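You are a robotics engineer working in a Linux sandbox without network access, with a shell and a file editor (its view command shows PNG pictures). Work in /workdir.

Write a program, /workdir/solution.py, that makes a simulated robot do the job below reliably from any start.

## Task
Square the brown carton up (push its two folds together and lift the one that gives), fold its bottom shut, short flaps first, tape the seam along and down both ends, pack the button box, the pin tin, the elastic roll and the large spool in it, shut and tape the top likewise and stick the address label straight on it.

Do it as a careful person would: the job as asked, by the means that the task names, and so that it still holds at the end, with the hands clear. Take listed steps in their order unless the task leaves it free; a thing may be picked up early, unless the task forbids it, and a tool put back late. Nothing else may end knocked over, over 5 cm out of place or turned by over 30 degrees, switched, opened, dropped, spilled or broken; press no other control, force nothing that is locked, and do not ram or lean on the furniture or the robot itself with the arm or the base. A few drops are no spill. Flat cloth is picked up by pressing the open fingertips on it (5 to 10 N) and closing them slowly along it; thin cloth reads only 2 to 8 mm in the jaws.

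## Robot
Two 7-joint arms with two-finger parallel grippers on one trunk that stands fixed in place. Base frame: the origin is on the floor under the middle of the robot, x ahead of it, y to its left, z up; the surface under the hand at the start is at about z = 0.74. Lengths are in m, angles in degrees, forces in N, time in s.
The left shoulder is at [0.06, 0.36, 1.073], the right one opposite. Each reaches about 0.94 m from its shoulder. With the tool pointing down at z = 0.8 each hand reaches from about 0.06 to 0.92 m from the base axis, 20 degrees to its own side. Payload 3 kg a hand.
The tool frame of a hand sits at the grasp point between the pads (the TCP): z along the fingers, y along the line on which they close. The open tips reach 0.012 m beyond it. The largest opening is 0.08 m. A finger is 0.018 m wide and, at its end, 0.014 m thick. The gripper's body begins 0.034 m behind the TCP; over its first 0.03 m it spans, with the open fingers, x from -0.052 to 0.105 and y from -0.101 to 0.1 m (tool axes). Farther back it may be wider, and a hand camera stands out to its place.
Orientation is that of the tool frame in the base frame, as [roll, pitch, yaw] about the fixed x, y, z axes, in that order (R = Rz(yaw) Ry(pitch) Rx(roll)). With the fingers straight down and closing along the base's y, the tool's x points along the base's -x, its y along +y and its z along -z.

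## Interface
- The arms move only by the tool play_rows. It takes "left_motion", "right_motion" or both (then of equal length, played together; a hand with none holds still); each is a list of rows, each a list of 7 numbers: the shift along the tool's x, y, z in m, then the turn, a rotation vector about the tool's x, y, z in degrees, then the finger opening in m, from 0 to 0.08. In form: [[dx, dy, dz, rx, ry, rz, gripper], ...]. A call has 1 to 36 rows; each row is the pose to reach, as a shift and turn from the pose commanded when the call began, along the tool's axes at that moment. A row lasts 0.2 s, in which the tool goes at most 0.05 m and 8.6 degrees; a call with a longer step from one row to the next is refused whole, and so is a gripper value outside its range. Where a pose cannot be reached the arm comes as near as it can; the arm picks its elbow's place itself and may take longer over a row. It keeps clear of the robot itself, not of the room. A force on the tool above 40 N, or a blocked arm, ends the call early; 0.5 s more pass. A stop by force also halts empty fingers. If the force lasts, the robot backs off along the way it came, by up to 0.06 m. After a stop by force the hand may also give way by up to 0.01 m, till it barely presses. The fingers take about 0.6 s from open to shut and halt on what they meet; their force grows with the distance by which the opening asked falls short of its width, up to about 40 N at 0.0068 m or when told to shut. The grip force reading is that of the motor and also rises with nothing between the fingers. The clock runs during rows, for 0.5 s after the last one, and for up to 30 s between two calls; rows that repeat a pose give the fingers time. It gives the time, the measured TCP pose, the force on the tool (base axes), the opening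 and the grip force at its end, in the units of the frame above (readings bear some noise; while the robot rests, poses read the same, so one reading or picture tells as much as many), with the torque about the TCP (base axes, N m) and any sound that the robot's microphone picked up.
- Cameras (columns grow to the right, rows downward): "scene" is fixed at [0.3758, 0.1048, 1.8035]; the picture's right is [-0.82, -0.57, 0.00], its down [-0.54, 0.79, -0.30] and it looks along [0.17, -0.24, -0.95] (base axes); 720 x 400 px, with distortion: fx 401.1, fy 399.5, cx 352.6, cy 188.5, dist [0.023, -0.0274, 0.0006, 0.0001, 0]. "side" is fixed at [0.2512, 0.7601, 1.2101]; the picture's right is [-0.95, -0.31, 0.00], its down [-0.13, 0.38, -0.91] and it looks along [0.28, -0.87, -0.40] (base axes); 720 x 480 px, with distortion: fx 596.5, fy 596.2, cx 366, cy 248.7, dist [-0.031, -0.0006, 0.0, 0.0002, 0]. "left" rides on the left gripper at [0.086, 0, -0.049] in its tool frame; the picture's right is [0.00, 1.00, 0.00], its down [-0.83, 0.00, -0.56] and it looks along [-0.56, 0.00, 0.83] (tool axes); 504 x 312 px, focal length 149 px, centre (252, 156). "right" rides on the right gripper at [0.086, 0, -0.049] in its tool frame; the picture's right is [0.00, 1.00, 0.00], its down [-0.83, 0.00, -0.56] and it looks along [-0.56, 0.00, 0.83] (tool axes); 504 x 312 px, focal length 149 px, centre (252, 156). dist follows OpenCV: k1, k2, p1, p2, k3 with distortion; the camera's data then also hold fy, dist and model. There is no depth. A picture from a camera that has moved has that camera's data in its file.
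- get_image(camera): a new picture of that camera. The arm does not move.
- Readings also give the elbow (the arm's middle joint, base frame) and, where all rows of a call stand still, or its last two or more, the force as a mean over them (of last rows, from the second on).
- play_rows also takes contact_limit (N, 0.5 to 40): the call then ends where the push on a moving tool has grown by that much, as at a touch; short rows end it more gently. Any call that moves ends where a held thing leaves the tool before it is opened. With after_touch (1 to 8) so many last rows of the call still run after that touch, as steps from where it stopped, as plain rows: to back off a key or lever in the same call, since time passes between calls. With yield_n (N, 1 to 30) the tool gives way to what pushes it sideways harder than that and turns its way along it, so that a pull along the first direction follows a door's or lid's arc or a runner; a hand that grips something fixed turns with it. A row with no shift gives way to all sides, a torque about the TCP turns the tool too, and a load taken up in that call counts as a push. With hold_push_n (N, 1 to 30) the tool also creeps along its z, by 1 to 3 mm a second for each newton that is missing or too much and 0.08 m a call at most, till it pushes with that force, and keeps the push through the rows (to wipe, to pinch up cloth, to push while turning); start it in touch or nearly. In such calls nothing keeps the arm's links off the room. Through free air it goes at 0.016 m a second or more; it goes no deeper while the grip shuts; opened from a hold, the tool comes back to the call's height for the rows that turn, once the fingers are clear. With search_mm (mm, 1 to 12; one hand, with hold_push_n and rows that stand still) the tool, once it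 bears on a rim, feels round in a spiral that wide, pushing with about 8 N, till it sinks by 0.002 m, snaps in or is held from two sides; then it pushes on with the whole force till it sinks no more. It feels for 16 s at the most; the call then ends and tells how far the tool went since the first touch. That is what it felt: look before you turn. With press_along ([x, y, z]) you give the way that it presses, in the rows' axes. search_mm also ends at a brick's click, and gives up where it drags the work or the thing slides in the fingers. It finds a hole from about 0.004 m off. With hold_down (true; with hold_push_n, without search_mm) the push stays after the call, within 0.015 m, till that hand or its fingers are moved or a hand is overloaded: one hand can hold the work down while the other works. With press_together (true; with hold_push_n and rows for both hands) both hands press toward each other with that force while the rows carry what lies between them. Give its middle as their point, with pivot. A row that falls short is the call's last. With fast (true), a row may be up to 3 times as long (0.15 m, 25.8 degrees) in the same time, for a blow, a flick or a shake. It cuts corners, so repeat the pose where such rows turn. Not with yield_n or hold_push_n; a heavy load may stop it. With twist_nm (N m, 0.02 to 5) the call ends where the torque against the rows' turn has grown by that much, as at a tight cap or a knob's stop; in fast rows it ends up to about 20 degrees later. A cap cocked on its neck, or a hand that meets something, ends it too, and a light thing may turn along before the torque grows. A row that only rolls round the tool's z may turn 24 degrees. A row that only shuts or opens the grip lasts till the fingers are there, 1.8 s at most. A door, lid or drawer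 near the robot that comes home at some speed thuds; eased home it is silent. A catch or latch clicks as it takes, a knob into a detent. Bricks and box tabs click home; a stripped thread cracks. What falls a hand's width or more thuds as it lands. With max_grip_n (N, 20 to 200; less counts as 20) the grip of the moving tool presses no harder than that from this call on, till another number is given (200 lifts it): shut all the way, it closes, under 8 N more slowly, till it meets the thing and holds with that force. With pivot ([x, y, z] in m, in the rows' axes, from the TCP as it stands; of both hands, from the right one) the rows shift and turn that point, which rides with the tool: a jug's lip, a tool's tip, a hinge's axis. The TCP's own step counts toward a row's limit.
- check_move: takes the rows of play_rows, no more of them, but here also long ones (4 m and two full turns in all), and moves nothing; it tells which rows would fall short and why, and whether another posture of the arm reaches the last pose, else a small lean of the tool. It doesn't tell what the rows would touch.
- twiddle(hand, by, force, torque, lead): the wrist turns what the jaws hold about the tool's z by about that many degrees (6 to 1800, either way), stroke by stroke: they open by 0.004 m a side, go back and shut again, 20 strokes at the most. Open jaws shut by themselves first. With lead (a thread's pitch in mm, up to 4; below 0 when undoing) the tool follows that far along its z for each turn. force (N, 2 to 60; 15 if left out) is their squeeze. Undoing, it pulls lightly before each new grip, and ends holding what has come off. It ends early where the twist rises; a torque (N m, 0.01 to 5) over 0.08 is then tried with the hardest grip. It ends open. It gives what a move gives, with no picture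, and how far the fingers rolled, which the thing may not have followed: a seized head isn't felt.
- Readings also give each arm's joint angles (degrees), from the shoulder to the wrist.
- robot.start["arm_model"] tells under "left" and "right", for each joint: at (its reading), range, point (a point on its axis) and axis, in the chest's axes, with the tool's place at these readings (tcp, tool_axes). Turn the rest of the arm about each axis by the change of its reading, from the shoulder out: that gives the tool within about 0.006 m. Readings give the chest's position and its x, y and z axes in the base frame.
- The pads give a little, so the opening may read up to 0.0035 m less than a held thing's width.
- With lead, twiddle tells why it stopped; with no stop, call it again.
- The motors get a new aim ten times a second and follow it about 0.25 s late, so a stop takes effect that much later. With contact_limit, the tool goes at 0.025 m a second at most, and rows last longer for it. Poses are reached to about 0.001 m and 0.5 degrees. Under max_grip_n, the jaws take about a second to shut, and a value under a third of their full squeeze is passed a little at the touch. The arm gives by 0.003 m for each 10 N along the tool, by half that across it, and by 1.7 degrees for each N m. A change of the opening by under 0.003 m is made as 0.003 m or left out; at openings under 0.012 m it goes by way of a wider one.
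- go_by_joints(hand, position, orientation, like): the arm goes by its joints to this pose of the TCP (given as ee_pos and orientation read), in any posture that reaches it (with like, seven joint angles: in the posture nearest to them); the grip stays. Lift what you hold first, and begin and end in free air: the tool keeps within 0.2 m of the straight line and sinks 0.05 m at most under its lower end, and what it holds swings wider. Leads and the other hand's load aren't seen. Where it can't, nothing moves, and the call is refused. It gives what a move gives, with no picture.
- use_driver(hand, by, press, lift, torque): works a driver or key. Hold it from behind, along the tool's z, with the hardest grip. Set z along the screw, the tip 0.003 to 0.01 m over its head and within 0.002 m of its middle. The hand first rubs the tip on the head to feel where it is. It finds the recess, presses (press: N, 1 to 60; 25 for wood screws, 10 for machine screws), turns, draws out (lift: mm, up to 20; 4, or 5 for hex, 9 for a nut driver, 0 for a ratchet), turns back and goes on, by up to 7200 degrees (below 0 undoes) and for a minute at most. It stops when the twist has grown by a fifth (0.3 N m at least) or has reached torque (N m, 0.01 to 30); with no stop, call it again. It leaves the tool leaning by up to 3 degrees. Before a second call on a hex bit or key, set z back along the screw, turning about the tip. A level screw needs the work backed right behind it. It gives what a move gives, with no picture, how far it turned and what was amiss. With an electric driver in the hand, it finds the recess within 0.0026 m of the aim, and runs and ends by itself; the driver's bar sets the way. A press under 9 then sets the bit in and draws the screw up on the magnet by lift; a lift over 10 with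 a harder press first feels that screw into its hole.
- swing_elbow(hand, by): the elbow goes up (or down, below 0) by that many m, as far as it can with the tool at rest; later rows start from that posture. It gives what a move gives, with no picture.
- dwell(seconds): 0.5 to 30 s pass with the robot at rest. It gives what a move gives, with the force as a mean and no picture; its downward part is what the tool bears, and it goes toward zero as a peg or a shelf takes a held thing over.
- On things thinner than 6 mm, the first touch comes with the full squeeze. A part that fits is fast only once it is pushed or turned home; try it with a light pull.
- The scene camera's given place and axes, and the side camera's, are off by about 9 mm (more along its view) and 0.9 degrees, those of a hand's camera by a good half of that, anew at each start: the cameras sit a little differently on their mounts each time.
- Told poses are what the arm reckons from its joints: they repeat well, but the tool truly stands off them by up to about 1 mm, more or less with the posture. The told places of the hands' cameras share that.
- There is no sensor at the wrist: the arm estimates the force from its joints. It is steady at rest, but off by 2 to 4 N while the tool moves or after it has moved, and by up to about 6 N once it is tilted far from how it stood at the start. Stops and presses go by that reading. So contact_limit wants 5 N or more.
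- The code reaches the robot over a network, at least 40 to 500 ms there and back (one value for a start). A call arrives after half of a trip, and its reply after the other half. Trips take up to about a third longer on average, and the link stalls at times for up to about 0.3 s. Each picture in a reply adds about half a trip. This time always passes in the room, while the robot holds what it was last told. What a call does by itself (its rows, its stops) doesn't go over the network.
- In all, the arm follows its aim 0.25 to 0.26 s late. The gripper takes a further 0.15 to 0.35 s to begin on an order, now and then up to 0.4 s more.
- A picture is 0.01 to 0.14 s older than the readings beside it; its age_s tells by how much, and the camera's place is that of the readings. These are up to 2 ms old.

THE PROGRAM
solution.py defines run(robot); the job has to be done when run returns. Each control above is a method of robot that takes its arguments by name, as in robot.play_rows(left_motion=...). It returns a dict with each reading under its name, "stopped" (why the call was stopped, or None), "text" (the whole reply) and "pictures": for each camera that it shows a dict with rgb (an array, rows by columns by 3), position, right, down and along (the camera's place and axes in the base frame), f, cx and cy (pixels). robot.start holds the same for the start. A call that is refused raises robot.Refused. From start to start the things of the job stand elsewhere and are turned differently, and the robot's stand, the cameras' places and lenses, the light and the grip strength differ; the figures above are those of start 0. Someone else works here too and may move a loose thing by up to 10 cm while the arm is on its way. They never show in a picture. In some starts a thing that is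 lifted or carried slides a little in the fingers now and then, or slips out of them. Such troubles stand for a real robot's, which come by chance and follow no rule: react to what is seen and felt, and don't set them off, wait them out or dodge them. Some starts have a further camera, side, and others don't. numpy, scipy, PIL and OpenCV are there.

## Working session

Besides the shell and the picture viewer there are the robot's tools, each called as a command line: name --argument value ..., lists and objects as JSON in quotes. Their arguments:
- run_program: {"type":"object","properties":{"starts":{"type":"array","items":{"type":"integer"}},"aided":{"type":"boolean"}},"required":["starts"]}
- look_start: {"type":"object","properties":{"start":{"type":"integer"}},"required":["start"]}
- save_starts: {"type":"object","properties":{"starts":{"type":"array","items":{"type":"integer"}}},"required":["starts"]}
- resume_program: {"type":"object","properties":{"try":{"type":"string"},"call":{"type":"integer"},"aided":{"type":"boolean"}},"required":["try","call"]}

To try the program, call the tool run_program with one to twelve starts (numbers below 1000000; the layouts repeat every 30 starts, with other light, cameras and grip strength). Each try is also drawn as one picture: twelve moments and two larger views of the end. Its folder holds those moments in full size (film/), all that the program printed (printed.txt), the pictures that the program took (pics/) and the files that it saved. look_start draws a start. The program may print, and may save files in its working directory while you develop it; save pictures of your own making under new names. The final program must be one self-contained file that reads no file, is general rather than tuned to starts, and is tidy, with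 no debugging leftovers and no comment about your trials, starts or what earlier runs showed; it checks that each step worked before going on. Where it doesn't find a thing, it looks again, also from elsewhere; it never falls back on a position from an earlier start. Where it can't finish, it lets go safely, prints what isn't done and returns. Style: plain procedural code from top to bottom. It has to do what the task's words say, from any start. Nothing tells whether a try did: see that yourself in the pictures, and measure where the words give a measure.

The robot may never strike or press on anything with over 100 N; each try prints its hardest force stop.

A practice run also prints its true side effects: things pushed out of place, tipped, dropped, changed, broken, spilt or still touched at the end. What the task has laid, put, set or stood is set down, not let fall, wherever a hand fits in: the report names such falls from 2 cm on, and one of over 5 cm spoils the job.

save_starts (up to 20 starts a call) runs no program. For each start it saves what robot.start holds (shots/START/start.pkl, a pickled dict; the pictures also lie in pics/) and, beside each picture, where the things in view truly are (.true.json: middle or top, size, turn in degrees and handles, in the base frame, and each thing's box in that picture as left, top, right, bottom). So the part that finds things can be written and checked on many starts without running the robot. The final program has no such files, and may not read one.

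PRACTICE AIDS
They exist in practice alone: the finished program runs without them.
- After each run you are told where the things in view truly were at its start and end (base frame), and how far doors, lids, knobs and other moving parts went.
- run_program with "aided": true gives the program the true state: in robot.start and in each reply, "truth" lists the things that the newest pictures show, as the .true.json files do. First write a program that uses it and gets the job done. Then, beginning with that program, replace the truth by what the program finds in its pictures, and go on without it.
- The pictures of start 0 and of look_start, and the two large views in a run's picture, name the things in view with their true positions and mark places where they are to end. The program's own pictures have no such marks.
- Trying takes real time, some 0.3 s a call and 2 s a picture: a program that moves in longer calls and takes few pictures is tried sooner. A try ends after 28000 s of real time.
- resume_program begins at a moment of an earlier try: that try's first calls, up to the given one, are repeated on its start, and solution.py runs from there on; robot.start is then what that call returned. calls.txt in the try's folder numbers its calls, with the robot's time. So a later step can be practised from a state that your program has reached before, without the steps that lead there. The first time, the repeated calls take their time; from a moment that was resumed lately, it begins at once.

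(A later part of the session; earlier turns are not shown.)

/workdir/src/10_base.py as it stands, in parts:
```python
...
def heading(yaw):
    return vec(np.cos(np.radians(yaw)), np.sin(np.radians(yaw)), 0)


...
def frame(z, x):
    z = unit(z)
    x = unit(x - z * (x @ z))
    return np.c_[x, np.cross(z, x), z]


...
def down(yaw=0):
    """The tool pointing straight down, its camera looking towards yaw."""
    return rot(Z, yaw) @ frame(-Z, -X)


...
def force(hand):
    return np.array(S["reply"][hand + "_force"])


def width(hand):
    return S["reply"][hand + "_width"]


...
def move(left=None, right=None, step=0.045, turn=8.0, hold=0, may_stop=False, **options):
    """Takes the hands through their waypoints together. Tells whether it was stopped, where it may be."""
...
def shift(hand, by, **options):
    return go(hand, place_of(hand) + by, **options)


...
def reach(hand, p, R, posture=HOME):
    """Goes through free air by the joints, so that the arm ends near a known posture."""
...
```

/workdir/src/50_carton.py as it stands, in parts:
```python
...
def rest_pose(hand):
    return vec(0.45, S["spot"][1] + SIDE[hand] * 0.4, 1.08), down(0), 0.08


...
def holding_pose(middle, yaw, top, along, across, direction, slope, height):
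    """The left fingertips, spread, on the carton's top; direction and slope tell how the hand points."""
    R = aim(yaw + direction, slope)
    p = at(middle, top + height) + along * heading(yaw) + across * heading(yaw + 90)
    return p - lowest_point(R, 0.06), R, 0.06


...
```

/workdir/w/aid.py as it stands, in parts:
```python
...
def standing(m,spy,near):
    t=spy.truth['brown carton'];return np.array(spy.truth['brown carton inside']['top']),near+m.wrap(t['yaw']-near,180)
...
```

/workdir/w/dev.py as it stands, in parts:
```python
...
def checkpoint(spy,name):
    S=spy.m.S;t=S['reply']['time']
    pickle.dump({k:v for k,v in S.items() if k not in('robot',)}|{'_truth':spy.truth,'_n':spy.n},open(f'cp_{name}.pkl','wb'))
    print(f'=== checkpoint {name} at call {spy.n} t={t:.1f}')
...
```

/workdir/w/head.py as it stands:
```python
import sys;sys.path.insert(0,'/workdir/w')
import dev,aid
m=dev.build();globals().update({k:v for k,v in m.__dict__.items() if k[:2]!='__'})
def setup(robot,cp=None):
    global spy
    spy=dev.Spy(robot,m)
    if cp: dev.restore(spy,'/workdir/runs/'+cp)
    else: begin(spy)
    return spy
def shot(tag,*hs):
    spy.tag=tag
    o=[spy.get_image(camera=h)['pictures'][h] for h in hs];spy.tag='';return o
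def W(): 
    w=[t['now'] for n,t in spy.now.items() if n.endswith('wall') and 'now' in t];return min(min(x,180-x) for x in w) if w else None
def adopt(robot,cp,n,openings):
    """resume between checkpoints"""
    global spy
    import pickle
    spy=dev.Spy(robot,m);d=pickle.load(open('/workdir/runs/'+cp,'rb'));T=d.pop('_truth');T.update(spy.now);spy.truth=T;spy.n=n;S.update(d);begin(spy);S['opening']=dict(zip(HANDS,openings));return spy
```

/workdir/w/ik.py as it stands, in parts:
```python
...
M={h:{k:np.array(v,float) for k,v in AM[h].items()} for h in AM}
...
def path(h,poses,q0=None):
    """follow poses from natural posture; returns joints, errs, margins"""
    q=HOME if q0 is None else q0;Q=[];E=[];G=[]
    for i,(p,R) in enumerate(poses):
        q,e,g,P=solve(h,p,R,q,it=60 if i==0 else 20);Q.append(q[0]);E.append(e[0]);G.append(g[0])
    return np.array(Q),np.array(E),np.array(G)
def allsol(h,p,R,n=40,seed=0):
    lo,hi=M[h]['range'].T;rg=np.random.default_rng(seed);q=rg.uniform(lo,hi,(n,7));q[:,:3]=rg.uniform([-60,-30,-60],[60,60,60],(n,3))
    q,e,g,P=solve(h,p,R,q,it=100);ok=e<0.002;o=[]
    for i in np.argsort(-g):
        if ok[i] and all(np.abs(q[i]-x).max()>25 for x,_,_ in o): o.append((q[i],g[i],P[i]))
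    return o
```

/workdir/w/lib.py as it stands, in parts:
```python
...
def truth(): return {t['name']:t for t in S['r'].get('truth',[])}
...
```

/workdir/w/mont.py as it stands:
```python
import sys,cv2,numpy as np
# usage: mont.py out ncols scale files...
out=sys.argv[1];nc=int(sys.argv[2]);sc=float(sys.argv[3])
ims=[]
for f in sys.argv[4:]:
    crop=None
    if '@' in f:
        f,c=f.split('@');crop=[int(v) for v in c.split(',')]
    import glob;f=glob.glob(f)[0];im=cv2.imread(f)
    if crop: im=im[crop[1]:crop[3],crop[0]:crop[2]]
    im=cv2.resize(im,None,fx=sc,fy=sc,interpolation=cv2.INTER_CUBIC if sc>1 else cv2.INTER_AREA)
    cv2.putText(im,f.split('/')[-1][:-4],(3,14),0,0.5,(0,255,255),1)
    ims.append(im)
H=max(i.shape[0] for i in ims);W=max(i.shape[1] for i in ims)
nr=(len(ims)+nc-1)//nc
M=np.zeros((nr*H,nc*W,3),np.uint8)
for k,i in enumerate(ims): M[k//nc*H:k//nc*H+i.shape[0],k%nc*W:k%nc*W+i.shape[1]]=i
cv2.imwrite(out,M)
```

resume_program --try "072_start0" --call 257 --aided true

```text
start 0: the program crashed; ended at 692 s after 1 calls; force stops 0; side effects: button box was let fall 4 cm into its place; pin tin was let fall 3 cm into its place; elastic roll was let fall 4 cm into its place; picture: runs/073_start0/film.png
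truly, at the start (base frame, m): brown carton middle [0.58, -0.15, 0.742], turned -90.0 degrees; button box middle [0.453, 0.183, 0.76], turned -11.0 degrees; brown carton inside top [0.535, -0.15, 0.813], turned -90.0 degrees; pin tin middle [0.554, 0.158, 0.758], turned -19.0 degrees; elastic roll middle [0.474, 0.268, 0.76], turned -14.0 degrees; large spool middle [0.575, 0.244, 0.776], turned -14.0 degrees; address label middle [0.719, 0.07, 0.815], turned -90.0 degrees; notions board middle [0.514, 0.213, 0.744], turned -14.0 degrees; grey cardigan middle [0.745, 0.309, 0.768], its own corners (two of the hem, then the upper outer ends) [[0.753, 0.383, 0.743], [0.815, 0.23, 0.743], [0.744, 0.255, 0.745], [0.688, 0.311, 0.742]], the middle of its top edge [0.802, 0.337, 0.742], 16% lying open; brown carton back top flap middle [0.666, -0.29, 0.751], turned to 0.0 degrees (shut 90.0, open 0.0); brown carton back wall middle [0.58, -0.29, 0.751], turned to 178.0 degrees (shut 90.0, open 0.0); brown carton back bottom flap middle [0.494, -0.29, 0.751], turned to 0.0 degrees (shut 90.0, open 0.0); label feeder middle [0.745, 0.07, 0.777], turned -90.0 degrees; brown carton front top flap middle [0.666, -0.15, 0.742], turned to 0.0 degrees (shut 90.0, open 0.0); brown carton left top flap middle [0.662, -0.12, 0.748], turned to 0.0 degrees (shut 90.0, open 0.0); brown carton left wall middle [0.58, -0.12, 0.748], turned to 2.0 degrees (shut 90.0, open 0.0)
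truly, at the end (base frame, m): brown carton middle [0.578, -0.13, 0.792], turned 6.0 degrees; address label middle [0.719, 0.07, 0.815], turned -90.0 degrees; brown carton front top flap middle [0.582, -0.166, 0.843], turned to 90.3 degrees (shut 90.0, open 0.0); brown carton back top flap middle [0.592, -0.237, 0.843], turned to 90.2 degrees (shut 90.0, open 0.0); brown carton left top flap middle [0.521, -0.208, 0.839], turned to 90.0 degrees (shut 90.0, open 0.0); brown carton right wall middle [0.688, -0.191, 0.792], turned to 88.7 degrees (shut 90.0, open 0.0); brown carton back wall middle [0.596, -0.273, 0.792], turned to 91.3 degrees (shut 90.0, open 0.0); brown carton front bottom flap middle [0.582, -0.166, 0.742], turned to 90.0 degrees (shut 90.0, open 0.0); brown carton left wall middle [0.486, -0.212, 0.792], turned to 88.7 degrees (shut 90.0, open 0.0); label feeder middle [0.745, 0.07, 0.777], turned -90.0 degrees; carton leaflet middle [0.95, -0.27, 0.873], turned -90.0 degrees; red tape gun middle [0.611, -0.521, 0.769], turned 10.0 degrees; orange shorts middle [0.725, -0.744, 0.782], its own corners (two of the hem, then the upper outer ends) [[0.677, -0.717, 0.741], [0.712, -0.801, 0.741], [0.763, -0.769, 0.744], [0.762, -0.719, 0.741]], the middle of its top edge [0.799, -0.725, 0.742], 19% lying open
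truly, parts that move: brown carton back top flap turns from 90 (shut) to 0 (open) degrees: 0 at the start, 0 to 90.3 on the way, 90.2 at the end; brown carton back wall turns from 90 (shut) to 0 (open) degrees: 178 at the start, 91.3 to 178 on the way, 91.3 at the end; brown carton back bottom flap turns from 90 (shut) to 0 (open) degrees: 0 at the start, 0 to 0 on the way, 0 at the end; brown carton front top flap turns from 90 (shut) to 0 (open) degrees: 0 at the start, 0 to 90.3 on the way, 90.3 at the end; brown carton left top flap turns from 90 (shut) to 0 (open) degrees: 0 at the start, 0 to 90.1 on the way, 90 at the end; brown carton left wall turns from 90 (shut) to 0 (open) degrees: 2 at the start, 2 to 88.7 on the way, 88.7 at the end; brown carton right top flap turns from 90 (shut) to 0 (open) degrees: 90 at the start, 90 to 90.1 on the way, 90 at the end; brown carton front bottom flap turns from 90 (shut) to 0 (open) degrees: 90 at the start, 90 to 90 on the way, 90 at the end
Traceback (most recent call last):
  File "solution.py", line 6, in run
    go('left',at(c+0.13*a,0.93),down(yaw));shot('far','left')
    ~~^^^^^^^^^^^^^^^^^^^^^^^^^^^^^^^^^^^^
  File "main", line 184, in go
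  File "main", line 176, in move
m.Trouble: a pose is out of reach
```

```bash
cd /workdir; python3 w/mont.py w/a.png 2 1.5 runs/073_start0/p*far.png runs/073_start0/p*far2.png runs/073_start0/p*top.png runs/073_start0/p*near.png; grep -n -i "snap" runs/072_start0/calls.txt | cut -c1-300 | head
```

```text
Traceback (most recent call last):
  File "/workdir/w/mont.py", line 9, in <module>
    import glob;f=glob.glob(f)[0];im=cv2.imread(f)
                  ~~~~~~~~~~~~^^^
IndexError: list index out of range
```

View /workdir/w/a.png

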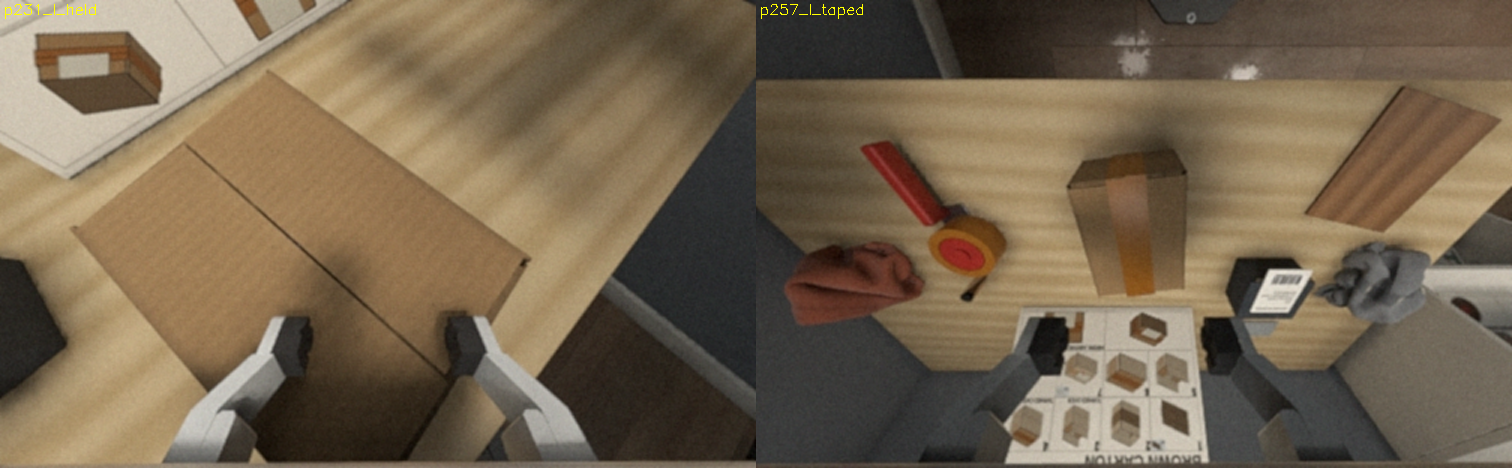

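```bash
cd /workdir; cat > solution.py <<'E'
import sys;sys.path.insert(0,'/workdir/w')
from head import *
def run(robot):
    spy=setup(robot,'072_start0/cp_back.pkl')
    c,yaw=aid.standing(m,spy,0);a=heading(yaw)
    reach('left',*rest_pose('left')[:2])
    go('right',at(c,1.0),down(yaw));shot('top','right')
    go('right',at(c-0.14*a,0.93),down(yaw));go('right',at(c-0.14*a,0.86));shot('near','right')
    go('right',at(c-0.1*a,0.98));go('right',at(c+0.1*a,0.95),down(yaw+170));go('right',at(c+0.13*a,0.88));shot('far','right')
    go('right',at(c,1.0))
E
```

```text
(no output)
```

resume_program --try "072_start0" --call 257 --aided true

```text
start 0: the program ran to its end; ended at 708 s after 11 calls; force stops 0; side effects: button box was let fall 4 cm into its place; pin tin was let fall 3 cm into its place; elastic roll was let fall 4 cm into its place; picture: runs/074_start0/film.png
truly, at the start (base frame, m): brown carton middle [0.58, -0.15, 0.742], turned -90.0 degrees; button box middle [0.453, 0.183, 0.76], turned -11.0 degrees; brown carton inside top [0.535, -0.15, 0.813], turned -90.0 degrees; pin tin middle [0.554, 0.158, 0.758], turned -19.0 degrees; elastic roll middle [0.474, 0.268, 0.76], turned -14.0 degrees; large spool middle [0.575, 0.244, 0.776], turned -14.0 degrees; address label middle [0.719, 0.07, 0.815], turned -90.0 degrees; notions board middle [0.514, 0.213, 0.744], turned -14.0 degrees; grey cardigan middle [0.745, 0.309, 0.768], its own corners (two of the hem, then the upper outer ends) [[0.753, 0.383, 0.743], [0.815, 0.23, 0.743], [0.744, 0.255, 0.745], [0.688, 0.311, 0.742]], the middle of its top edge [0.802, 0.337, 0.742], 16% lying open; brown carton back top flap middle [0.666, -0.29, 0.751], turned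 to 0.0 degrees (shut 90.0, open 0.0); brown carton back wall middle [0.58, -0.29, 0.751], turned to 178.0 degrees (shut 90.0, open 0.0); brown carton back bottom flap middle [0.494, -0.29, 0.751], turned to 0.0 degrees (shut 90.0, open 0.0); label feeder middle [0.745, 0.07, 0.777], turned -90.0 degrees; brown carton front top flap middle [0.666, -0.15, 0.742], turned to 0.0 degrees (shut 90.0, open 0.0); brown carton left top flap middle [0.662, -0.12, 0.748], turned to 0.0 degrees (shut 90.0, open 0.0); brown carton left wall middle [0.58, -0.12, 0.748], turned to 2.0 degrees (shut 90.0, open 0.0)
truly, at the end (base frame, m): brown carton middle [0.578, -0.13, 0.792], turned 6.0 degrees; address label middle [0.719, 0.07, 0.815], turned -90.0 degrees; brown carton front top flap middle [0.582, -0.166, 0.843], turned to 90.3 degrees (shut 90.0, open 0.0); brown carton back top flap middle [0.592, -0.237, 0.843], turned to 90.2 degrees (shut 90.0, open 0.0); brown carton left top flap middle [0.521, -0.208, 0.839], turned to 90.0 degrees (shut 90.0, open 0.0); brown carton right top flap middle [0.653, -0.195, 0.839], turned to 90.0 degrees (shut 90.0, open 0.0); brown carton back wall middle [0.596, -0.273, 0.792], turned to 91.3 degrees (shut 90.0, open 0.0); brown carton left wall middle [0.486, -0.212, 0.792], turned to 88.7 degrees (shut 90.0, open 0.0); brown carton right wall middle [0.688, -0.191, 0.792], turned to 88.7 degrees (shut 90.0, open 0.0); brown carton front bottom flap middle [0.582, -0.166, 0.742], turned to 90.0 degrees (shut 90.0, open 0.0); notions board middle [0.514, 0.213, 0.744], turned -14.0 degrees; label feeder middle [0.745, 0.07, 0.777], turned -90.0 degrees; red tape gun middle [0.611, -0.521, 0.769], turned 10.0 degrees; carton leaflet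 middle [0.95, -0.27, 0.873], turned -90.0 degrees; grey cardigan middle [0.745, 0.309, 0.768], its own corners (two of the hem, then the upper outer ends) [[0.753, 0.383, 0.743], [0.815, 0.23, 0.743], [0.744, 0.255, 0.745], [0.688, 0.311, 0.742]], the middle of its top edge [0.802, 0.337, 0.742], 16% lying open
truly, parts that move: brown carton back top flap turns from 90 (shut) to 0 (open) degrees: 0 at the start, 0 to 90.2 on the way, 90.2 at the end; brown carton back wall turns from 90 (shut) to 0 (open) degrees: 178 at the start, 91.3 to 178 on the way, 91.3 at the end; brown carton back bottom flap turns from 90 (shut) to 0 (open) degrees: 0 at the start, 0 to 0 on the way, 0 at the end; brown carton front top flap turns from 90 (shut) to 0 (open) degrees: 0 at the start, 0 to 90.3 on the way, 90.3 at the end; brown carton left top flap turns from 90 (shut) to 0 (open) degrees: 0 at the start, 0 to 90 on the way, 90 at the end; brown carton left wall turns from 90 (shut) to 0 (open) degrees: 2 at the start, 2 to 88.7 on the way, 88.7 at the end; brown carton right top flap turns from 90 (shut) to 0 (open) degrees: 90 at the start, 90 to 90 on the way, 90 at the end; brown carton front bottom flap turns from 90 (shut) to 0 (open) degrees: 90 at the start, 90 to 90 on the way, 90 at the end
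```

```bash
cd /workdir; d=$(ls -d runs/*|tail -1); python3 w/mont.py w/a.png 3 1.1 $d/p*far.png $d/p*top.png $d/p*near.png
```

```text
(no output)
```

View /workdir/w/a.png

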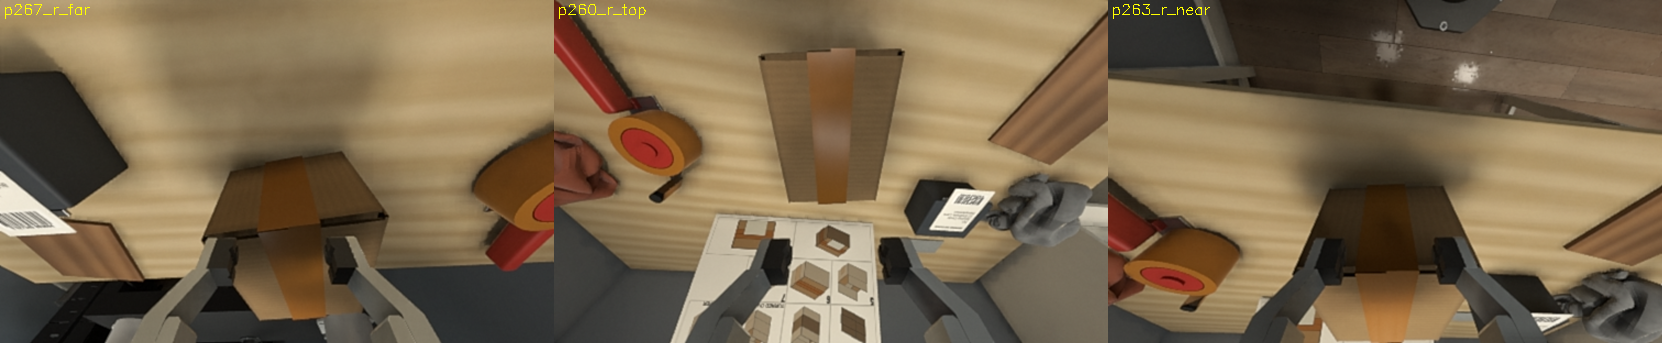

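```bash
cd /workdir; cat > solution.py <<'E'
import sys;sys.path.insert(0,'/workdir/w')
from head import *
def run(robot):
    spy=setup(robot,'072_start0/cp_gun.pkl')
    middle,yaw=aid.standing(m,spy,0);top=0.847
    along, across = heading(yaw), heading(yaw + 90)
    end = HALF_LONG + CARD / 2
    def gun(s, height, swing,v=0):
        R = rot(across, -swing) @ frame(across, Z)
        return at(middle, top + height) + s * along +v*across - R @ ROLLER, R
    v=-0.047
    move(right=[gun(0.1, 0.13, 30), gun(end + 0.045, 0.06, -20,v), gun(end + 0.025, -0.055, -30,v)], step=0.03)
    o=[]
    for g,h in((0.012,-.055),(0.009,-.055),(0.006,-.055),(0.004,-.055),(0.004,-.05),(0.004,-.045),(0.004,-.035),(0.004,-.025),(0.004,-.01)):
        S['heard']='';go('right',*gun(end+g,h,-30,v),step=0.004,hold=1);o.append((g,h,force('right')[0].round(1).item(),S['heard'][7:]))
    print(o)
    go('right',*gun(end+0.03,-0.01,-30,v),step=0.004)
    go('right',*gun(end+0.03,0.05,-30,v),step=0.01);print(S['heard'])
    move(left=[holding_pose(middle,yaw,top,-0.062,0,-47,40,0.05)])
    go('left',at(middle+0.02*along+0.19*across,0.9),down(yaw-100));go('left',at(middle+0.16*along+0.12*across,0.88),down(yaw-135));shot('far','left')
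E
python3 w/mont.py w/a.png 2 2 runs/072_start0/p*held.png@0,0,200,130 runs/057_start0/p*flip2*.png runs/057_start0/p*taped*.png; ls runs/057_start0/*.png runs/060_start0/*.png
```

```text
runs/057_start0/film.png
runs/057_start0/p097_r_taped.png
runs/057_start0/p107_l_flip2.png
runs/057_start0/p108_r_flip2.png
runs/057_start0/p109_s_flip2.png
runs/060_start0/film.png
runs/060_start0/p118_r_upright.png
runs/060_start0/p126_r_upright90.png
```

resume_program --try "072_start0" --call 231 --aided true

```text
start 0: the program crashed; ended at 619 s after 1 calls; force stops 0; side effects: np carton back top is still touched; np carton front top is still touched; np gun is still touched; button box was let fall 4 cm into its place; pin tin was let fall 3 cm into its place; elastic roll was let fall 4 cm into its place; picture: runs/075_start0/film.png
truly, at the start (base frame, m): brown carton middle [0.58, -0.15, 0.742], turned -90.0 degrees; button box middle [0.453, 0.183, 0.76], turned -11.0 degrees; brown carton inside top [0.535, -0.15, 0.813], turned -90.0 degrees; pin tin middle [0.554, 0.158, 0.758], turned -19.0 degrees; elastic roll middle [0.474, 0.268, 0.76], turned -14.0 degrees; large spool middle [0.575, 0.244, 0.776], turned -14.0 degrees; address label middle [0.719, 0.07, 0.815], turned -90.0 degrees; notions board middle [0.514, 0.213, 0.744], turned -14.0 degrees; grey cardigan middle [0.745, 0.309, 0.768], its own corners (two of the hem, then the upper outer ends) [[0.753, 0.383, 0.743], [0.815, 0.23, 0.743], [0.744, 0.255, 0.745], [0.688, 0.311, 0.742]], the middle of its top edge [0.802, 0.337, 0.742], 16% lying open; brown carton back top flap middle [0.666, -0.29, 0.751], turned to 0.0 degrees (shut 90.0, open 0.0); brown carton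 back wall middle [0.58, -0.29, 0.751], turned to 178.0 degrees (shut 90.0, open 0.0); brown carton back bottom flap middle [0.494, -0.29, 0.751], turned to 0.0 degrees (shut 90.0, open 0.0); label feeder middle [0.745, 0.07, 0.777], turned -90.0 degrees; brown carton front top flap middle [0.666, -0.15, 0.742], turned to 0.0 degrees (shut 90.0, open 0.0); brown carton left top flap middle [0.662, -0.12, 0.748], turned to 0.0 degrees (shut 90.0, open 0.0); brown carton left wall middle [0.58, -0.12, 0.748], turned to 2.0 degrees (shut 90.0, open 0.0)
truly, at the end (base frame, m): brown carton middle [0.574, -0.13, 0.792], turned 6.0 degrees; button box middle [0.641, -0.185, 0.759], turned 6.0 degrees; address label middle [0.719, 0.07, 0.815], turned -90.0 degrees; brown carton left top flap middle [0.517, -0.207, 0.839], turned to 90.1 degrees (shut 90.0, open 0.0); red tape gun middle [0.828, -0.222, 0.909], turned -174.0 degrees; brown carton front top flap middle [0.578, -0.166, 0.843], turned to 90.3 degrees (shut 90.0, open 0.0); brown carton left wall middle [0.481, -0.212, 0.792], turned to 88.7 degrees (shut 90.0, open 0.0); brown carton back top flap middle [0.588, -0.237, 0.843], turned to 90.3 degrees (shut 90.0, open 0.0); brown carton back wall middle [0.591, -0.273, 0.792], turned to 91.3 degrees (shut 90.0, open 0.0); brown carton right top flap middle [0.649, -0.196, 0.839], turned to 90.0 degrees (shut 90.0, open 0.0); brown carton front bottom flap middle [0.578, -0.166, 0.742], turned to 90.0 degrees (shut 90.0, open 0.0); carton leaflet middle [0.95, -0.27, 0.873], turned -90.0 degrees; brown carton right wall middle [0.684, -0.192, 0.792], turned to 88.7 degrees (shut 90.0, open 0.0); label feeder middle [0.745, 0.07, 0.777], turned -90.0 degrees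; small neck band middle [0.95, 0.098, 0.742], its own corners [[0.915, 0.018, 0.741], [0.981, 0.018, 0.741], [0.984, 0.019, 0.742], [0.918, 0.018, 0.743]], 56% lying open; notions board middle [0.514, 0.213, 0.744], turned -14.0 degrees
truly, parts that move: brown carton back top flap turns from 90 (shut) to 0 (open) degrees: 0 at the start, 0 to 90.3 on the way, 90.3 at the end; brown carton back wall turns from 90 (shut) to 0 (open) degrees: 178 at the start, 91.3 to 178 on the way, 91.3 at the end; brown carton back bottom flap turns from 90 (shut) to 0 (open) degrees: 0 at the start, 0 to 0 on the way, 0 at the end; brown carton front top flap turns from 90 (shut) to 0 (open) degrees: 0 at the start, 0 to 90.3 on the way, 90.3 at the end; brown carton left top flap turns from 90 (shut) to 0 (open) degrees: 0 at the start, 0 to 90.1 on the way, 90.1 at the end; brown carton left wall turns from 90 (shut) to 0 (open) degrees: 2 at the start, 2 to 88.7 on the way, 88.7 at the end; brown carton right top flap turns from 90 (shut) to 0 (open) degrees: 90 at the start, 90 to 90 on the way, 90 at the end; brown carton front bottom flap turns from 90 (shut) to 0 (open) degrees: 90 at the start, 90 to 90 on the way, 90 at the end
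Traceback (most recent call last):
  File "solution.py", line 12, in run
    move(right=[gun(0.1, 0.13, 30), gun(end + 0.045, 0.06, -20,v), gun(end + 0.025, -0.055, -30,v)], step=0.03)
    ~~~~^^^^^^^^^^^^^^^^^^^^^^^^^^^^^^^^^^^^^^^^^^^^^^^^^^^^^^^^^^^^^^^^^^^^^^^^^^^^^^^^^^^^^^^^^^^^^^^^^^^^^^^
  File "main", line 176, in move
m.Trouble: a pose is out of reach
```

```bash
cd /workdir; sed -i 's/v=-0.047/v=0.047/; s/gun(end + 0.045, 0.06, -20,v), gun(end + 0.025, -0.055, -30,v)/gun(end + 0.035, 0.06, -20,v), gun(end + 0.018, -0.055, -30,v)/; s/end+0.03,-0.01/end+0.02,-0.01/; s/end+0.03,0.05/end+0.02,0.05/' solution.py; python3 w/mont.py w/a.png 3 1.1 runs/072_start0/p*held.png@0,0,200,130 runs/057_start0/p107*.png runs/057_start0/p108*.png runs/057_start0/p097*.png runs/060_start0/p118*.png runs/060_start0/p126*.png; cat w/ik.py
```

```text
import numpy as np,pickle
from scipy.spatial.transform import Rotation as Rot
_s=pickle.load(open('/workdir/shots/0/start.pkl','rb'));AM=_s['arm_model'];CH=np.array([0,0,1.073])
M={h:{k:np.array(v,float) for k,v in AM[h].items()} for h in AM}
def _rot(a,t):
    K=np.array([[0,-a[2],a[1]],[a[2],0,-a[0]],[-a[1],a[0],0]])
    return np.eye(3)+np.sin(t)[:,None,None]*K+(1-np.cos(t))[:,None,None]*(K@K)
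def fk(h,q):
    """q (N,7) deg -> p,R,points,axes"""
    m=M[h];q=np.atleast_2d(q);N=len(q);R=np.tile(np.eye(3),(N,1,1));t=np.zeros((N,3));P=[];A=[]
    for i in range(7):
        a=m['axis'][i]/np.linalg.norm(m['axis'][i]);p=m['point'][i]
        P.append(R@p+t+CH);A.append(R@a)
        Ri=_rot(a,np.radians(q[:,i]-m['at'][i]))
        t=t+np.einsum('nij,nj->ni',R,p-Ri@p);R=R@Ri
    return R@m['tcp']+t+CH,R@m['tool_axes'].T,np.stack(P,1),np.stack(A,1)
def solve(h,p,R,q,it=60,bias=0.3):
    m=M[h];lo,hi=m['range'].T;q=np.array(np.atleast_2d(q),float);mid=(lo+hi)/2;half=(hi-lo)/2
    for k in range(it):
        pp,RR,P,A=fk(h,q)
        e=np.c_[p-pp,0.3*Rot.from_matrix(R@RR.transpose(0,2,1)).as_rotvec()]
        J=np.concatenate([np.cross(A,pp[:,None]-P),0.3*A],2).transpose(0,2,1)
        Ji=J.transpose(0,2,1)@np.linalg.inv(J@J.transpose(0,2,1)+1e-4*np.eye(6))
        dq=np.einsum('nij,nj->ni',Ji,e)
        if k<it-8:
            n=-bias*((q-mid)/half)**5;n[:,2]-=bias*0.15*np.radians(q[:,2])
            dq+=n-np.einsum('nij,nj->ni',Ji@J,n)
        dq*=np.minimum(1,0.4/np.abs(dq).max(1,keepdims=True).clip(1e-9))
        q=np.clip(q+np.degrees(dq),lo,hi)
    pp,RR,P,A=fk(h,q)
    err=np.linalg.norm(np.c_[p-pp,0.3*Rot.from_matrix(R@RR.transpose(0,2,1)).as_rotvec()],axis=1)
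    return q,err,np.minimum(q-lo,hi-q).min(1),P
HOME=np.array([10,15,0,120,0,45,0.])
def path(h,poses,q0=None):
    """follow poses from natural posture; returns joints, errs, margins"""
    q=HOME if q0 is None else q0;Q=[];E=[];G=[]
    for i,(p,R) in enumerate(poses):
        q,e,g,P=solve(h,p,R,q,it=60 if i==0 else 20);Q.append(q[0]);E.append(e[0]);G.append(g[0])
    return np.array(Q),np.array(E),np.array(G)
def allsol(h,p,R,n=40,seed=0):
    lo,hi=M[h]['range'].T;rg=np.random.default_rng(seed);q=rg.uniform(lo,hi,(n,7));q[:,:3]=rg.uniform([-60,-30,-60],[60,60,60],(n,3))
    q,e,g,P=solve(h,p,R,q,it=100);ok=e<0.002;o=[]
    for i in np.argsort(-g):
        if ok[i] and all(np.abs(q[i]-x).max()>25 for x,_,_ in o): o.append((q[i],g[i],P[i]))
    return o
```

resume_program --try "072_start0" --call 231 --aided true

```text
start 0: the program crashed; ended at 637 s after 14 calls; force stops 0; side effects: np carton back top is still touched; np carton front top is still touched; np gun is still touched; picture: runs/076_start0/film.png
truly, at the start (base frame, m): brown carton middle [0.58, -0.15, 0.742], turned -90.0 degrees; button box middle [0.453, 0.183, 0.76], turned -11.0 degrees; brown carton inside top [0.535, -0.15, 0.813], turned -90.0 degrees; pin tin middle [0.554, 0.158, 0.758], turned -19.0 degrees; elastic roll middle [0.474, 0.268, 0.76], turned -14.0 degrees; large spool middle [0.575, 0.244, 0.776], turned -14.0 degrees; address label middle [0.719, 0.07, 0.815], turned -90.0 degrees; notions board middle [0.514, 0.213, 0.744], turned -14.0 degrees; grey cardigan middle [0.745, 0.309, 0.768], its own corners (two of the hem, then the upper outer ends) [[0.753, 0.383, 0.743], [0.815, 0.23, 0.743], [0.744, 0.255, 0.745], [0.688, 0.311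, 0.742]], the middle of its top edge [0.802, 0.337, 0.742], 16% lying open; brown carton back top flap middle [0.666, -0.29, 0.751], turned to 0.0 degrees (shut 90.0, open 0.0); brown carton back wall middle [0.58, -0.29, 0.751], turned to 178.0 degrees (shut 90.0, open 0.0); brown carton back bottom flap middle [0.494, -0.29, 0.751], turned to 0.0 degrees (shut 90.0, open 0.0); label feeder middle [0.745, 0.07, 0.777], turned -90.0 degrees; brown carton front top flap middle [0.666, -0.15, 0.742], turned to 0.0 degrees (shut 90.0, open 0.0); brown carton left top flap middle [0.662, -0.12, 0.748], turned to 0.0 degrees (shut 90.0, open 0.0); brown carton left wall middle [0.58, -0.12, 0.748], turned to 2.0 degrees (shut 90.0, open 0.0)
truly, at the end (base frame, m): brown carton middle [0.52, -0.04, 0.792], turned 49.0 degrees; button box middle [0.606, -0.034, 0.759], turned 49.0 degrees; brown carton inside top [0.574, -0.087, 0.748], turned 49.0 degrees; elastic roll middle [0.591, -0.103, 0.756], turned 34.0 degrees; address label middle [0.719, 0.07, 0.815], turned -90.0 degrees; red tape gun middle [0.814, -0.129, 0.996], turned -174.0 degrees; brown carton left top flap middle [0.531, -0.135, 0.84], turned to 88.0 degrees (shut 90.0, open 0.0); brown carton back top flap middle [0.616, -0.12, 0.874], turned to 31.4 degrees (shut 90.0, open 0.0); brown carton front top flap middle [0.541, -0.059, 0.864], turned to 54.6 degrees (shut 90.0, open 0.0); brown carton left wall middle [0.508, -0.163, 0.792], turned to 88.7 degrees (shut 90.0, open 0.0); brown carton right top flap middle [0.619, -0.036, 0.841], turned to 86.3 degrees (shut 90.0, open 0.0); brown carton back wall middle [0.63, -0.132, 0.792], turned to 91.3 degrees (shut 90.0, open 0.0); brown carton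 back bottom flap middle [0.603, -0.109, 0.742], turned to 90.0 degrees (shut 90.0, open 0.0); brown carton front bottom flap middle [0.546, -0.063, 0.742], turned to 90.0 degrees (shut 90.0, open 0.0); brown carton right wall middle [0.642, -0.009, 0.792], turned to 88.7 degrees (shut 90.0, open 0.0); carton leaflet middle [0.95, -0.27, 0.873], turned -90.0 degrees
truly, parts that move: brown carton back top flap turns from 90 (shut) to 0 (open) degrees: 0 at the start, 0 to 90.3 on the way, 31.4 at the end; brown carton back wall turns from 90 (shut) to 0 (open) degrees: 178 at the start, 91.3 to 178 on the way, 91.3 at the end; brown carton back bottom flap turns from 90 (shut) to 0 (open) degrees: 0 at the start, 0 to 90 on the way, 90 at the end; brown carton front top flap turns from 90 (shut) to 0 (open) degrees: 0 at the start, 0 to 90.3 on the way, 54.6 at the end; brown carton left top flap turns from 90 (shut) to 0 (open) degrees: 0 at the start, 0 to 90.1 on the way, 88 at the end; brown carton left wall turns from 90 (shut) to 0 (open) degrees: 2 at the start, 2 to 88.7 on the way, 88.7 at the end; brown carton right top flap turns from 90 (shut) to 0 (open) degrees: 90 at the start, 86.3 to 90.1 on the way, 86.3 at the end; brown carton front bottom flap turns from 90 (shut) to 0 (open) degrees: 90 at the start, 90 to 90 on the way, 90 at the end
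[(0.012, -0.055, 1.8, ''), (0.009, -0.055, 4.3, ''), (0.006, -0.055, 7.3, ''), (0.004, -0.055, 8.5, ''), (0.004, -0.05, 5.9, ''), (0.004, -0.045, 7.4, ''), (0.004, -0.035, 6.6, ''), (0.004, -0.025, 5.1, ''), (0.004, -0.01, 4.4, '')]

Traceback (most recent call last):
  File "solution.py", line 20, in run
    go('left',at(middle+0.02*along+0.19*across,0.9),down(yaw-100));go('left',at(middle+0.16*along+0.12*across,0.88),down(yaw-135));shot('far','left')
    ~~^^^^^^^^^^^^^^^^^^^^^^^^^^^^^^^^^^^^^^^^^^^^^^^^^^^^^^^^^^^^
  File "main", line 184, in go
  File "main", line 176, in move
m.Trouble: a pose is out of reach
```

View /workdir/w/a.png

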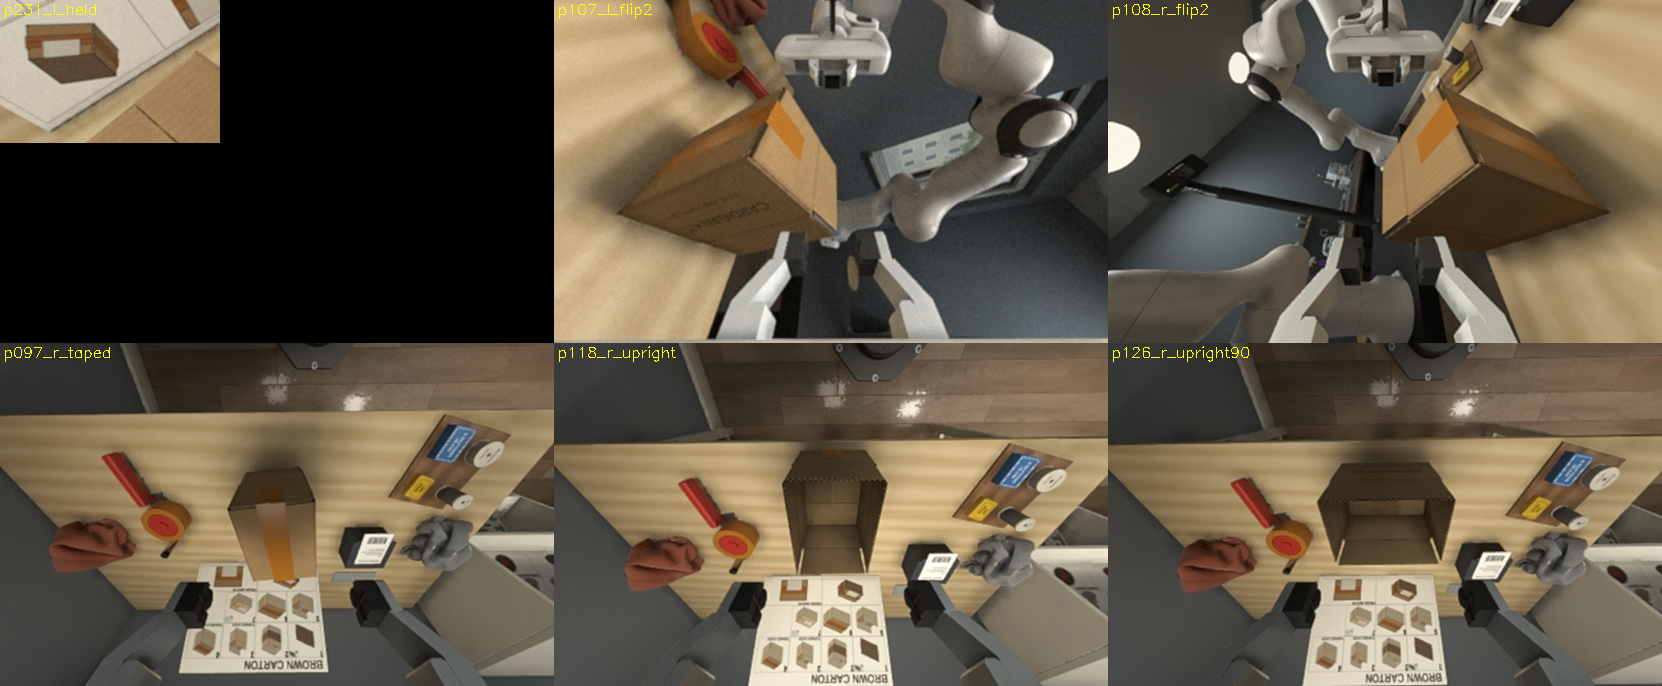

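```bash
cd /workdir; cat > /tmp/t.py <<'E'
import sys;sys.path.insert(0,'/workdir/w')
from head import *
import ik
def gun(middle,yaw,top,s,height,swing):
    along,across=heading(yaw),heading(yaw+90)
    R = rot(across, -swing) @ frame(across, Z)
    return at(middle, top + height) + s * along - R @ ROLLER, R
end=0.1037
print(ik.M['right']['range'])
for top in(0.847,0.914):
  for y in(-0.15,-0.2,-0.27):
    for x,yaw in((0.535,13),(0.535,6),(0.56,6),(0.56,0),(0.58,3),(0.58,-3),(0.58,-9),(0.6,-9),(0.625,-7),(0.625,-15),(0.6,-15)):
        c=vec(x,y,0)
        P=[gun(c,yaw,top,*a) for a in((0.015,0.008,12),(end,0.008,0),(end+0.004,-0.008,-30),(end+0.018,-0.048,-30))]
        Q,E,G=ik.path('right',P,np.array([-33,22,29,120,74,89,30.]))
        P=[gun(c,yaw,top,*a) for a in((0.015,0.008,12),(-end,0.008,55),(-end-0.014,-0.011,85),(-end-0.007,-0.049,82))]
        Q2,E2,G2=ik.path('right',P,np.array([-33,22,29,120,74,89,30.]))
        print(top,y,x,yaw,'far j4 %.0f e%.0f'%(Q[-1,3],E.max()*1000),'near j4 %.0f e%.0f'%(Q2[:,3].max(),E2.max()*1000),end=' | ' if yaw in(13,0,-9) else '\n')
E
python3 /tmp/t.py
```

```text
[[-164.  164.]
 [ -99.   99.]
 [-164.  164.]
 [   6.  174.]
 [-164.  164.]
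 [ -33.  179.]
 [-209.  119.]]
0.847 -0.15 0.535 13 far j4 58 e0 near j4 166 e0 | 0.847 -0.15 0.535 6 far j4 68 e0 near j4 171 e0
0.847 -0.15 0.56 6 far j4 57 e0 near j4 167 e0
0.847 -0.15 0.56 0 far j4 67 e0 near j4 170 e0 | 0.847 -0.15 0.58 3 far j4 52 e0 near j4 166 e0
0.847 -0.15 0.58 -3 far j4 63 e0 near j4 169 e0
0.847 -0.15 0.58 -9 far j4 72 e0 near j4 171 e0 | 0.847 -0.15 0.6 -9 far j4 64 e0 near j4 168 e0 | 0.847 -0.15 0.625 -7 far j4 46 e0 near j4 164 e0
0.847 -0.15 0.625 -15 far j4 64 e0 near j4 165 e0
0.847 -0.15 0.6 -15 far j4 73 e0 near j4 168 e0
0.847 -0.2 0.535 13 far j4 59 e0 near j4 163 e0 | 0.847 -0.2 0.535 6 far j4 68 e0 near j4 169 e0
0.847 -0.2 0.56 6 far j4 57 e0 near j4 166 e0
0.847 -0.2 0.56 0 far j4 66 e0 near j4 170 e0 | 0.847 -0.2 0.58 3 far j4 51 e0 near j4 165 e0
0.847 -0.2 0.58 -3 far j4 62 e0 near j4 169 e0
0.847 -0.2 0.58 -9 far j4 71 e0 near j4 172 e0 | 0.847 -0.2 0.6 -9 far j4 63 e0 near j4 169 e0 | 0.847 -0.2 0.625 -7 far j4 44 e0 near j4 165 e0
0.847 -0.2 0.625 -15 far j4 62 e0 near j4 167 e0
0.847 -0.2 0.6 -15 far j4 72 e0 near j4 170 e0
0.847 -0.27 0.535 13 far j4 57 e0 near j4 157 e0 | 0.847 -0.27 0.535 6 far j4 65 e0 near j4 164 e0
0.847 -0.27 0.56 6 far j4 53 e0 near j4 161 e0
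0.847 -0.27 0.56 0 far j4 62 e0 near j4 166 e0 | 0.847 -0.27 0.58 3 far j4 46 e0 near j4 161 e0
0.847 -0.27 0.58 -3 far j4 57 e0 near j4 166 e0
0.847 -0.27 0.58 -9 far j4 67 e0 near j4 170 e0 | 0.847 -0.27 0.6 -9 far j4 58 e0 near j4 168 e0 | 0.847 -0.27 0.625 -7 far j4 31 e0 near j4 163 e0
0.847 -0.27 0.625 -15 far j4 56 e0 near j4 167 e0
0.847 -0.27 0.6 -15 far j4 67 e0 near j4 171 e0
0.914 -0.15 0.535 13 far j4 63 e0 near j4 171 e0 | 0.914 -0.15 0.535 6 far j4 72 e0 near j4 174 e37
0.914 -0.15 0.56 6 far j4 62 e0 near j4 174 e0
0.914 -0.15 0.56 0 far j4 70 e0 near j4 174 e40 | 0.914 -0.15 0.58 3 far j4 57 e0 near j4 173 e0
0.914 -0.15 0.58 -3 far j4 67 e0 near j4 174 e22
0.914 -0.15 0.58 -9 far j4 75 e0 near j4 174 e42 | 0.914 -0.15 0.6 -9 far j4 68 e0 near j4 174 e7 | 0.914 -0.15 0.625 -7 far j4 52 e0 near j4 170 e0
0.914 -0.15 0.625 -15 far j4 68 e0 near j4 171 e0
0.914 -0.15 0.6 -15 far j4 77 e0 near j4 174 e5
0.914 -0.2 0.535 13 far j4 63 e0 near j4 168 e0 | 0.914 -0.2 0.535 6 far j4 72 e0 near j4 174 e12
0.914 -0.2 0.56 6 far j4 61 e0 near j4 171 e0
0.914 -0.2 0.56 0 far j4 70 e0 near j4 174 e28 | 0.914 -0.2 0.58 3 far j4 56 e0 near j4 171 e0
0.914 -0.2 0.58 -3 far j4 66 e0 near j4 174 e19
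0.914 -0.2 0.58 -9 far j4 74 e0 near j4 174 e58 | 0.914 -0.2 0.6 -9 far j4 67 e0 near j4 174 e21 | 0.914 -0.2 0.625 -7 far j4 50 e0 near j4 171 e0
0.914 -0.2 0.625 -15 far j4 66 e0 near j4 173 e0
0.914 -0.2 0.6 -15 far j4 75 e0 near j4 174 e38
0.914 -0.27 0.535 13 far j4 61 e0 near j4 161 e0 | 0.914 -0.27 0.535 6 far j4 69 e0 near j4 169 e0
0.914 -0.27 0.56 6 far j4 58 e0 near j4 166 e0
0.914 -0.27 0.56 0 far j4 66 e0 near j4 172 e0 | 0.914 -0.27 0.58 3 far j4 52 e0 near j4 166 e0
0.914 -0.27 0.58 -3 far j4 62 e0 near j4 172 e0
0.914 -0.27 0.58 -9 far j4 70 e0 near j4 174 e33 | 0.914 -0.27 0.6 -9 far j4 62 e0 near j4 174 e2 | 0.914 -0.27 0.625 -7 far j4 43 e0 near j4 169 e0
0.914 -0.27 0.625 -15 far j4 61 e0 near j4 174 e0
0.914 -0.27 0.6 -15 far j4 71 e0 near j4 174 e42
```

```bash
cd /workdir; cat > /tmp/t.py <<'E'
import sys;sys.path.insert(0,'/workdir/w')
from head import *
import ik
print(ik.M['left']['range'].tolist())
for roll in(90,-90):
  R=aim(0,40)@rot(Z,roll);print('roll',roll,'camera dir',R[:,0].round(2))
  for name,x,y,z,h in(('pick',0.57,0.07,0.815,0),('pick',0.57,0.19,0.815,-33),('pick',0.79,-0.02,0.815,26),('pick',0.66,-0.05,0.815,12),('pick',0.69,0.1,0.815,28),('lay',0.485,-0.2,0.87,8),('lay',0.53,-0.2,0.87,-2),('lay',0.53,-0.27,0.87,-2),('lay',0.575,-0.2,0.87,-14),('lay',0.485,-0.27,0.87,8)):
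    o=ik.allsol('left',vec(x,y,z),aim(h,40)@rot(Z,roll))
    print(name,x,y,h,[(np.round(q).astype(int).tolist(),round(g),P[3].round(2).tolist()) for q,g,P in o[:2]])
E
python3 /tmp/t.py
```

```text
[[-164.0, 164.0], [-99.0, 99.0], [-164.0, 164.0], [6.0, 174.0], [-164.0, 164.0], [-33.0, 179.0], [-209.0, 119.0]]
roll 90 camera dir [ 0. -1.  0.]
pick 0.57 0.07 0 [([36, 29, -5, 124, -126, 28, -117], 38, [0.24, 0.23, 1.31]), ([105, 75, -60, 118, 134, 9, 40], 24, [0.05, 0.04, 1.12])]
pick 0.57 0.19 -33 [([-88, -58, 114, 140, 149, 54, -24], 15, [0.12, 0.07, 1.21]), ([54, 27, -33, 135, 149, 34, -59], 15, [0.22, 0.22, 1.32])]
pick 0.79 -0.02 26 [([32, 64, 2, 64, -70, 46, -163], 35, [0.33, 0.19, 1.14]), ([-117, -77, 130, 69, 0, 29, -190], 19, [0.26, 0.1, 1.09])]
pick 0.66 -0.05 12 [([39, 46, 0, 95, -88, 36, -145], 53, [0.28, 0.18, 1.23]), ([-102, -60, 131, 101, -33, 9, -169], 33, [0.18, 0.08, 1.18])]
pick 0.69 0.1 28 [([28, 40, 0, 104, -89, 39, -139], 59, [0.3, 0.24, 1.26]), ([-107, -58, 128, 110, -34, 10, -164], 36, [0.21, 0.1, 1.2])]
lay 0.485 -0.2 8 [([58, 39, 3, 99, -74, 50, -147], 60, [0.2, 0.14, 1.27]), ([-74, -56, 126, 104, -16, 25, -175], 34, [0.05, 0.06, 1.21])]
lay 0.53 -0.2 -2 [([50, 40, 5, 97, -84, 40, -151], 58, [0.22, 0.15, 1.26]), ([-84, -54, 130, 103, -30, 14, -175], 34, [0.1, 0.07, 1.22])]
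lay 0.53 -0.27 -2 [([56, 49, 4, 82, -75, 44, -159], 50, [0.22, 0.11, 1.22]), ([-86, -62, 132, 87, -15, 23, -185], 24, [0.1, 0.05, 1.17])]
lay 0.575 -0.2 -14 [([49, 43, -1, 93, -90, 25, -156], 53, [0.24, 0.15, 1.25]), ([-97, -53, 136, 97, -46, 3, -175], 28, [0.15, 0.08, 1.21])]
lay 0.485 -0.27 8 [([60, 49, 6, 82, -70, 55, -153], 50, [0.2, 0.1, 1.22]), ([-77, -66, 126, 87, -3, 34, -183], 26, [0.06, 0.04, 1.16])]
roll -90 camera dir [0. 1. 0.]
pick 0.57 0.07 0 [([25, 29, 7, 125, -126, 32, 59], 38, [0.26, 0.26, 1.31]), ([107, 77, -61, 119, 132, 11, -136], 22, [0.04, 0.04, 1.11])]
pick 0.57 0.19 -33 [([99, 73, -69, 141, 152, 61, -191], 12, [0.09, 0.04, 1.14]), ([-67, 76, 65, 133, -153, 28, -16], 11, [0.25, 0.62, 1.12])]
pick 0.79 -0.02 26 [([34, 64, -2, 64, -66, 44, 17], 35, [0.33, 0.18, 1.14]), ([-109, -90, 113, 67, 33, 33, -26], 9, [0.24, 0.09, 1.04])]
pick 0.66 -0.05 12 [([39, 46, -1, 95, -87, 36, 35], 53, [0.28, 0.18, 1.23]), ([62, 50, -30, 97, -67, 21, 30], 49, [0.23, 0.12, 1.22])]
pick 0.69 0.1 28 [([28, 40, 0, 104, -88, 39, 41], 59, [0.3, 0.23, 1.26]), ([-100, -66, 124, 112, 1, 7, -9], 33, [0.18, 0.07, 1.16])]
lay 0.485 -0.2 8 [([61, 39, 0, 99, -72, 48, 33], 60, [0.19, 0.13, 1.27]), ([86, 43, -31, 101, -51, 35, 25], 56, [0.12, 0.1, 1.26])]
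lay 0.53 -0.2 -2 [([55, 40, 0, 97, -81, 38, 29], 59, [0.21, 0.14, 1.26]), ([-71, -72, 118, 102, 32, 14, -39], 27, [0.03, 0.04, 1.14])]
lay 0.53 -0.27 -2 [([59, 49, -1, 82, -71, 42, 20], 50, [0.21, 0.11, 1.22]), ([-74, -82, 112, 85, 40, 28, -38], 17, [0.04, 0.03, 1.08])]
lay 0.575 -0.2 -14 [([49, 43, -1, 93, -90, 25, 24], 56, [0.24, 0.15, 1.25]), ([74, 48, -33, 94, -67, 10, 18], 43, [0.18, 0.1, 1.23])]
lay 0.485 -0.27 8 [([65, 48, -1, 82, -65, 53, 26], 51, [0.19, 0.1, 1.22]), ([-68, -82, 110, 85, 30, 38, -22], 17, [0.02, 0.04, 1.09])]
```

```bash
cd /workdir; cat > solution.py <<'E'
import sys;sys.path.insert(0,'/workdir/w')
from head import *
def run(robot):
    spy=setup(robot,'072_start0/cp_back.pkl')
    c,yaw=aid.standing(m,spy,0)
    L=spy.truth['address label'];lc=np.array(L['centre']);h=L['yaw']+90;a=heading(h)
    R=aim(h,38)@rot(Z,-90);z=R[:,2]
    tip=lc-(0.057-0.014)*a;p=tip-TIP*z
    def tl(tag):
        shot(tag,'right');t=spy.now.get('address label');print(tag,t and {k:v for k,v in t.items() if k not in('name','box','size')},'w',width('left'),force('left'))
    reach('left',p-0.08*a+0.1*Z,R,(35,35,0,110,-100,36,40))
    reach('right',vec(0.62,-0.17,0.93),aim(80,35))
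    go('left',p-0.04*a+0.01*Z,opening=0.026);go('left',p,step=0.006,hold=1);tl('in');shot('in','left')
    go('left',opening=0.0,hold=5);tl('shut')
    shift('left',0.01*Z,step=0.003,hold=1);tl('up1')
    shift('left',0.03*Z-0.005*a,step=0.005,hold=1);tl('up2')
    shift('left',0.06*Z-0.01*a,step=0.008,hold=1);tl('up3');shot('up3','left')
    dev.checkpoint(spy,'label')
E
```

```text
(no output)
```

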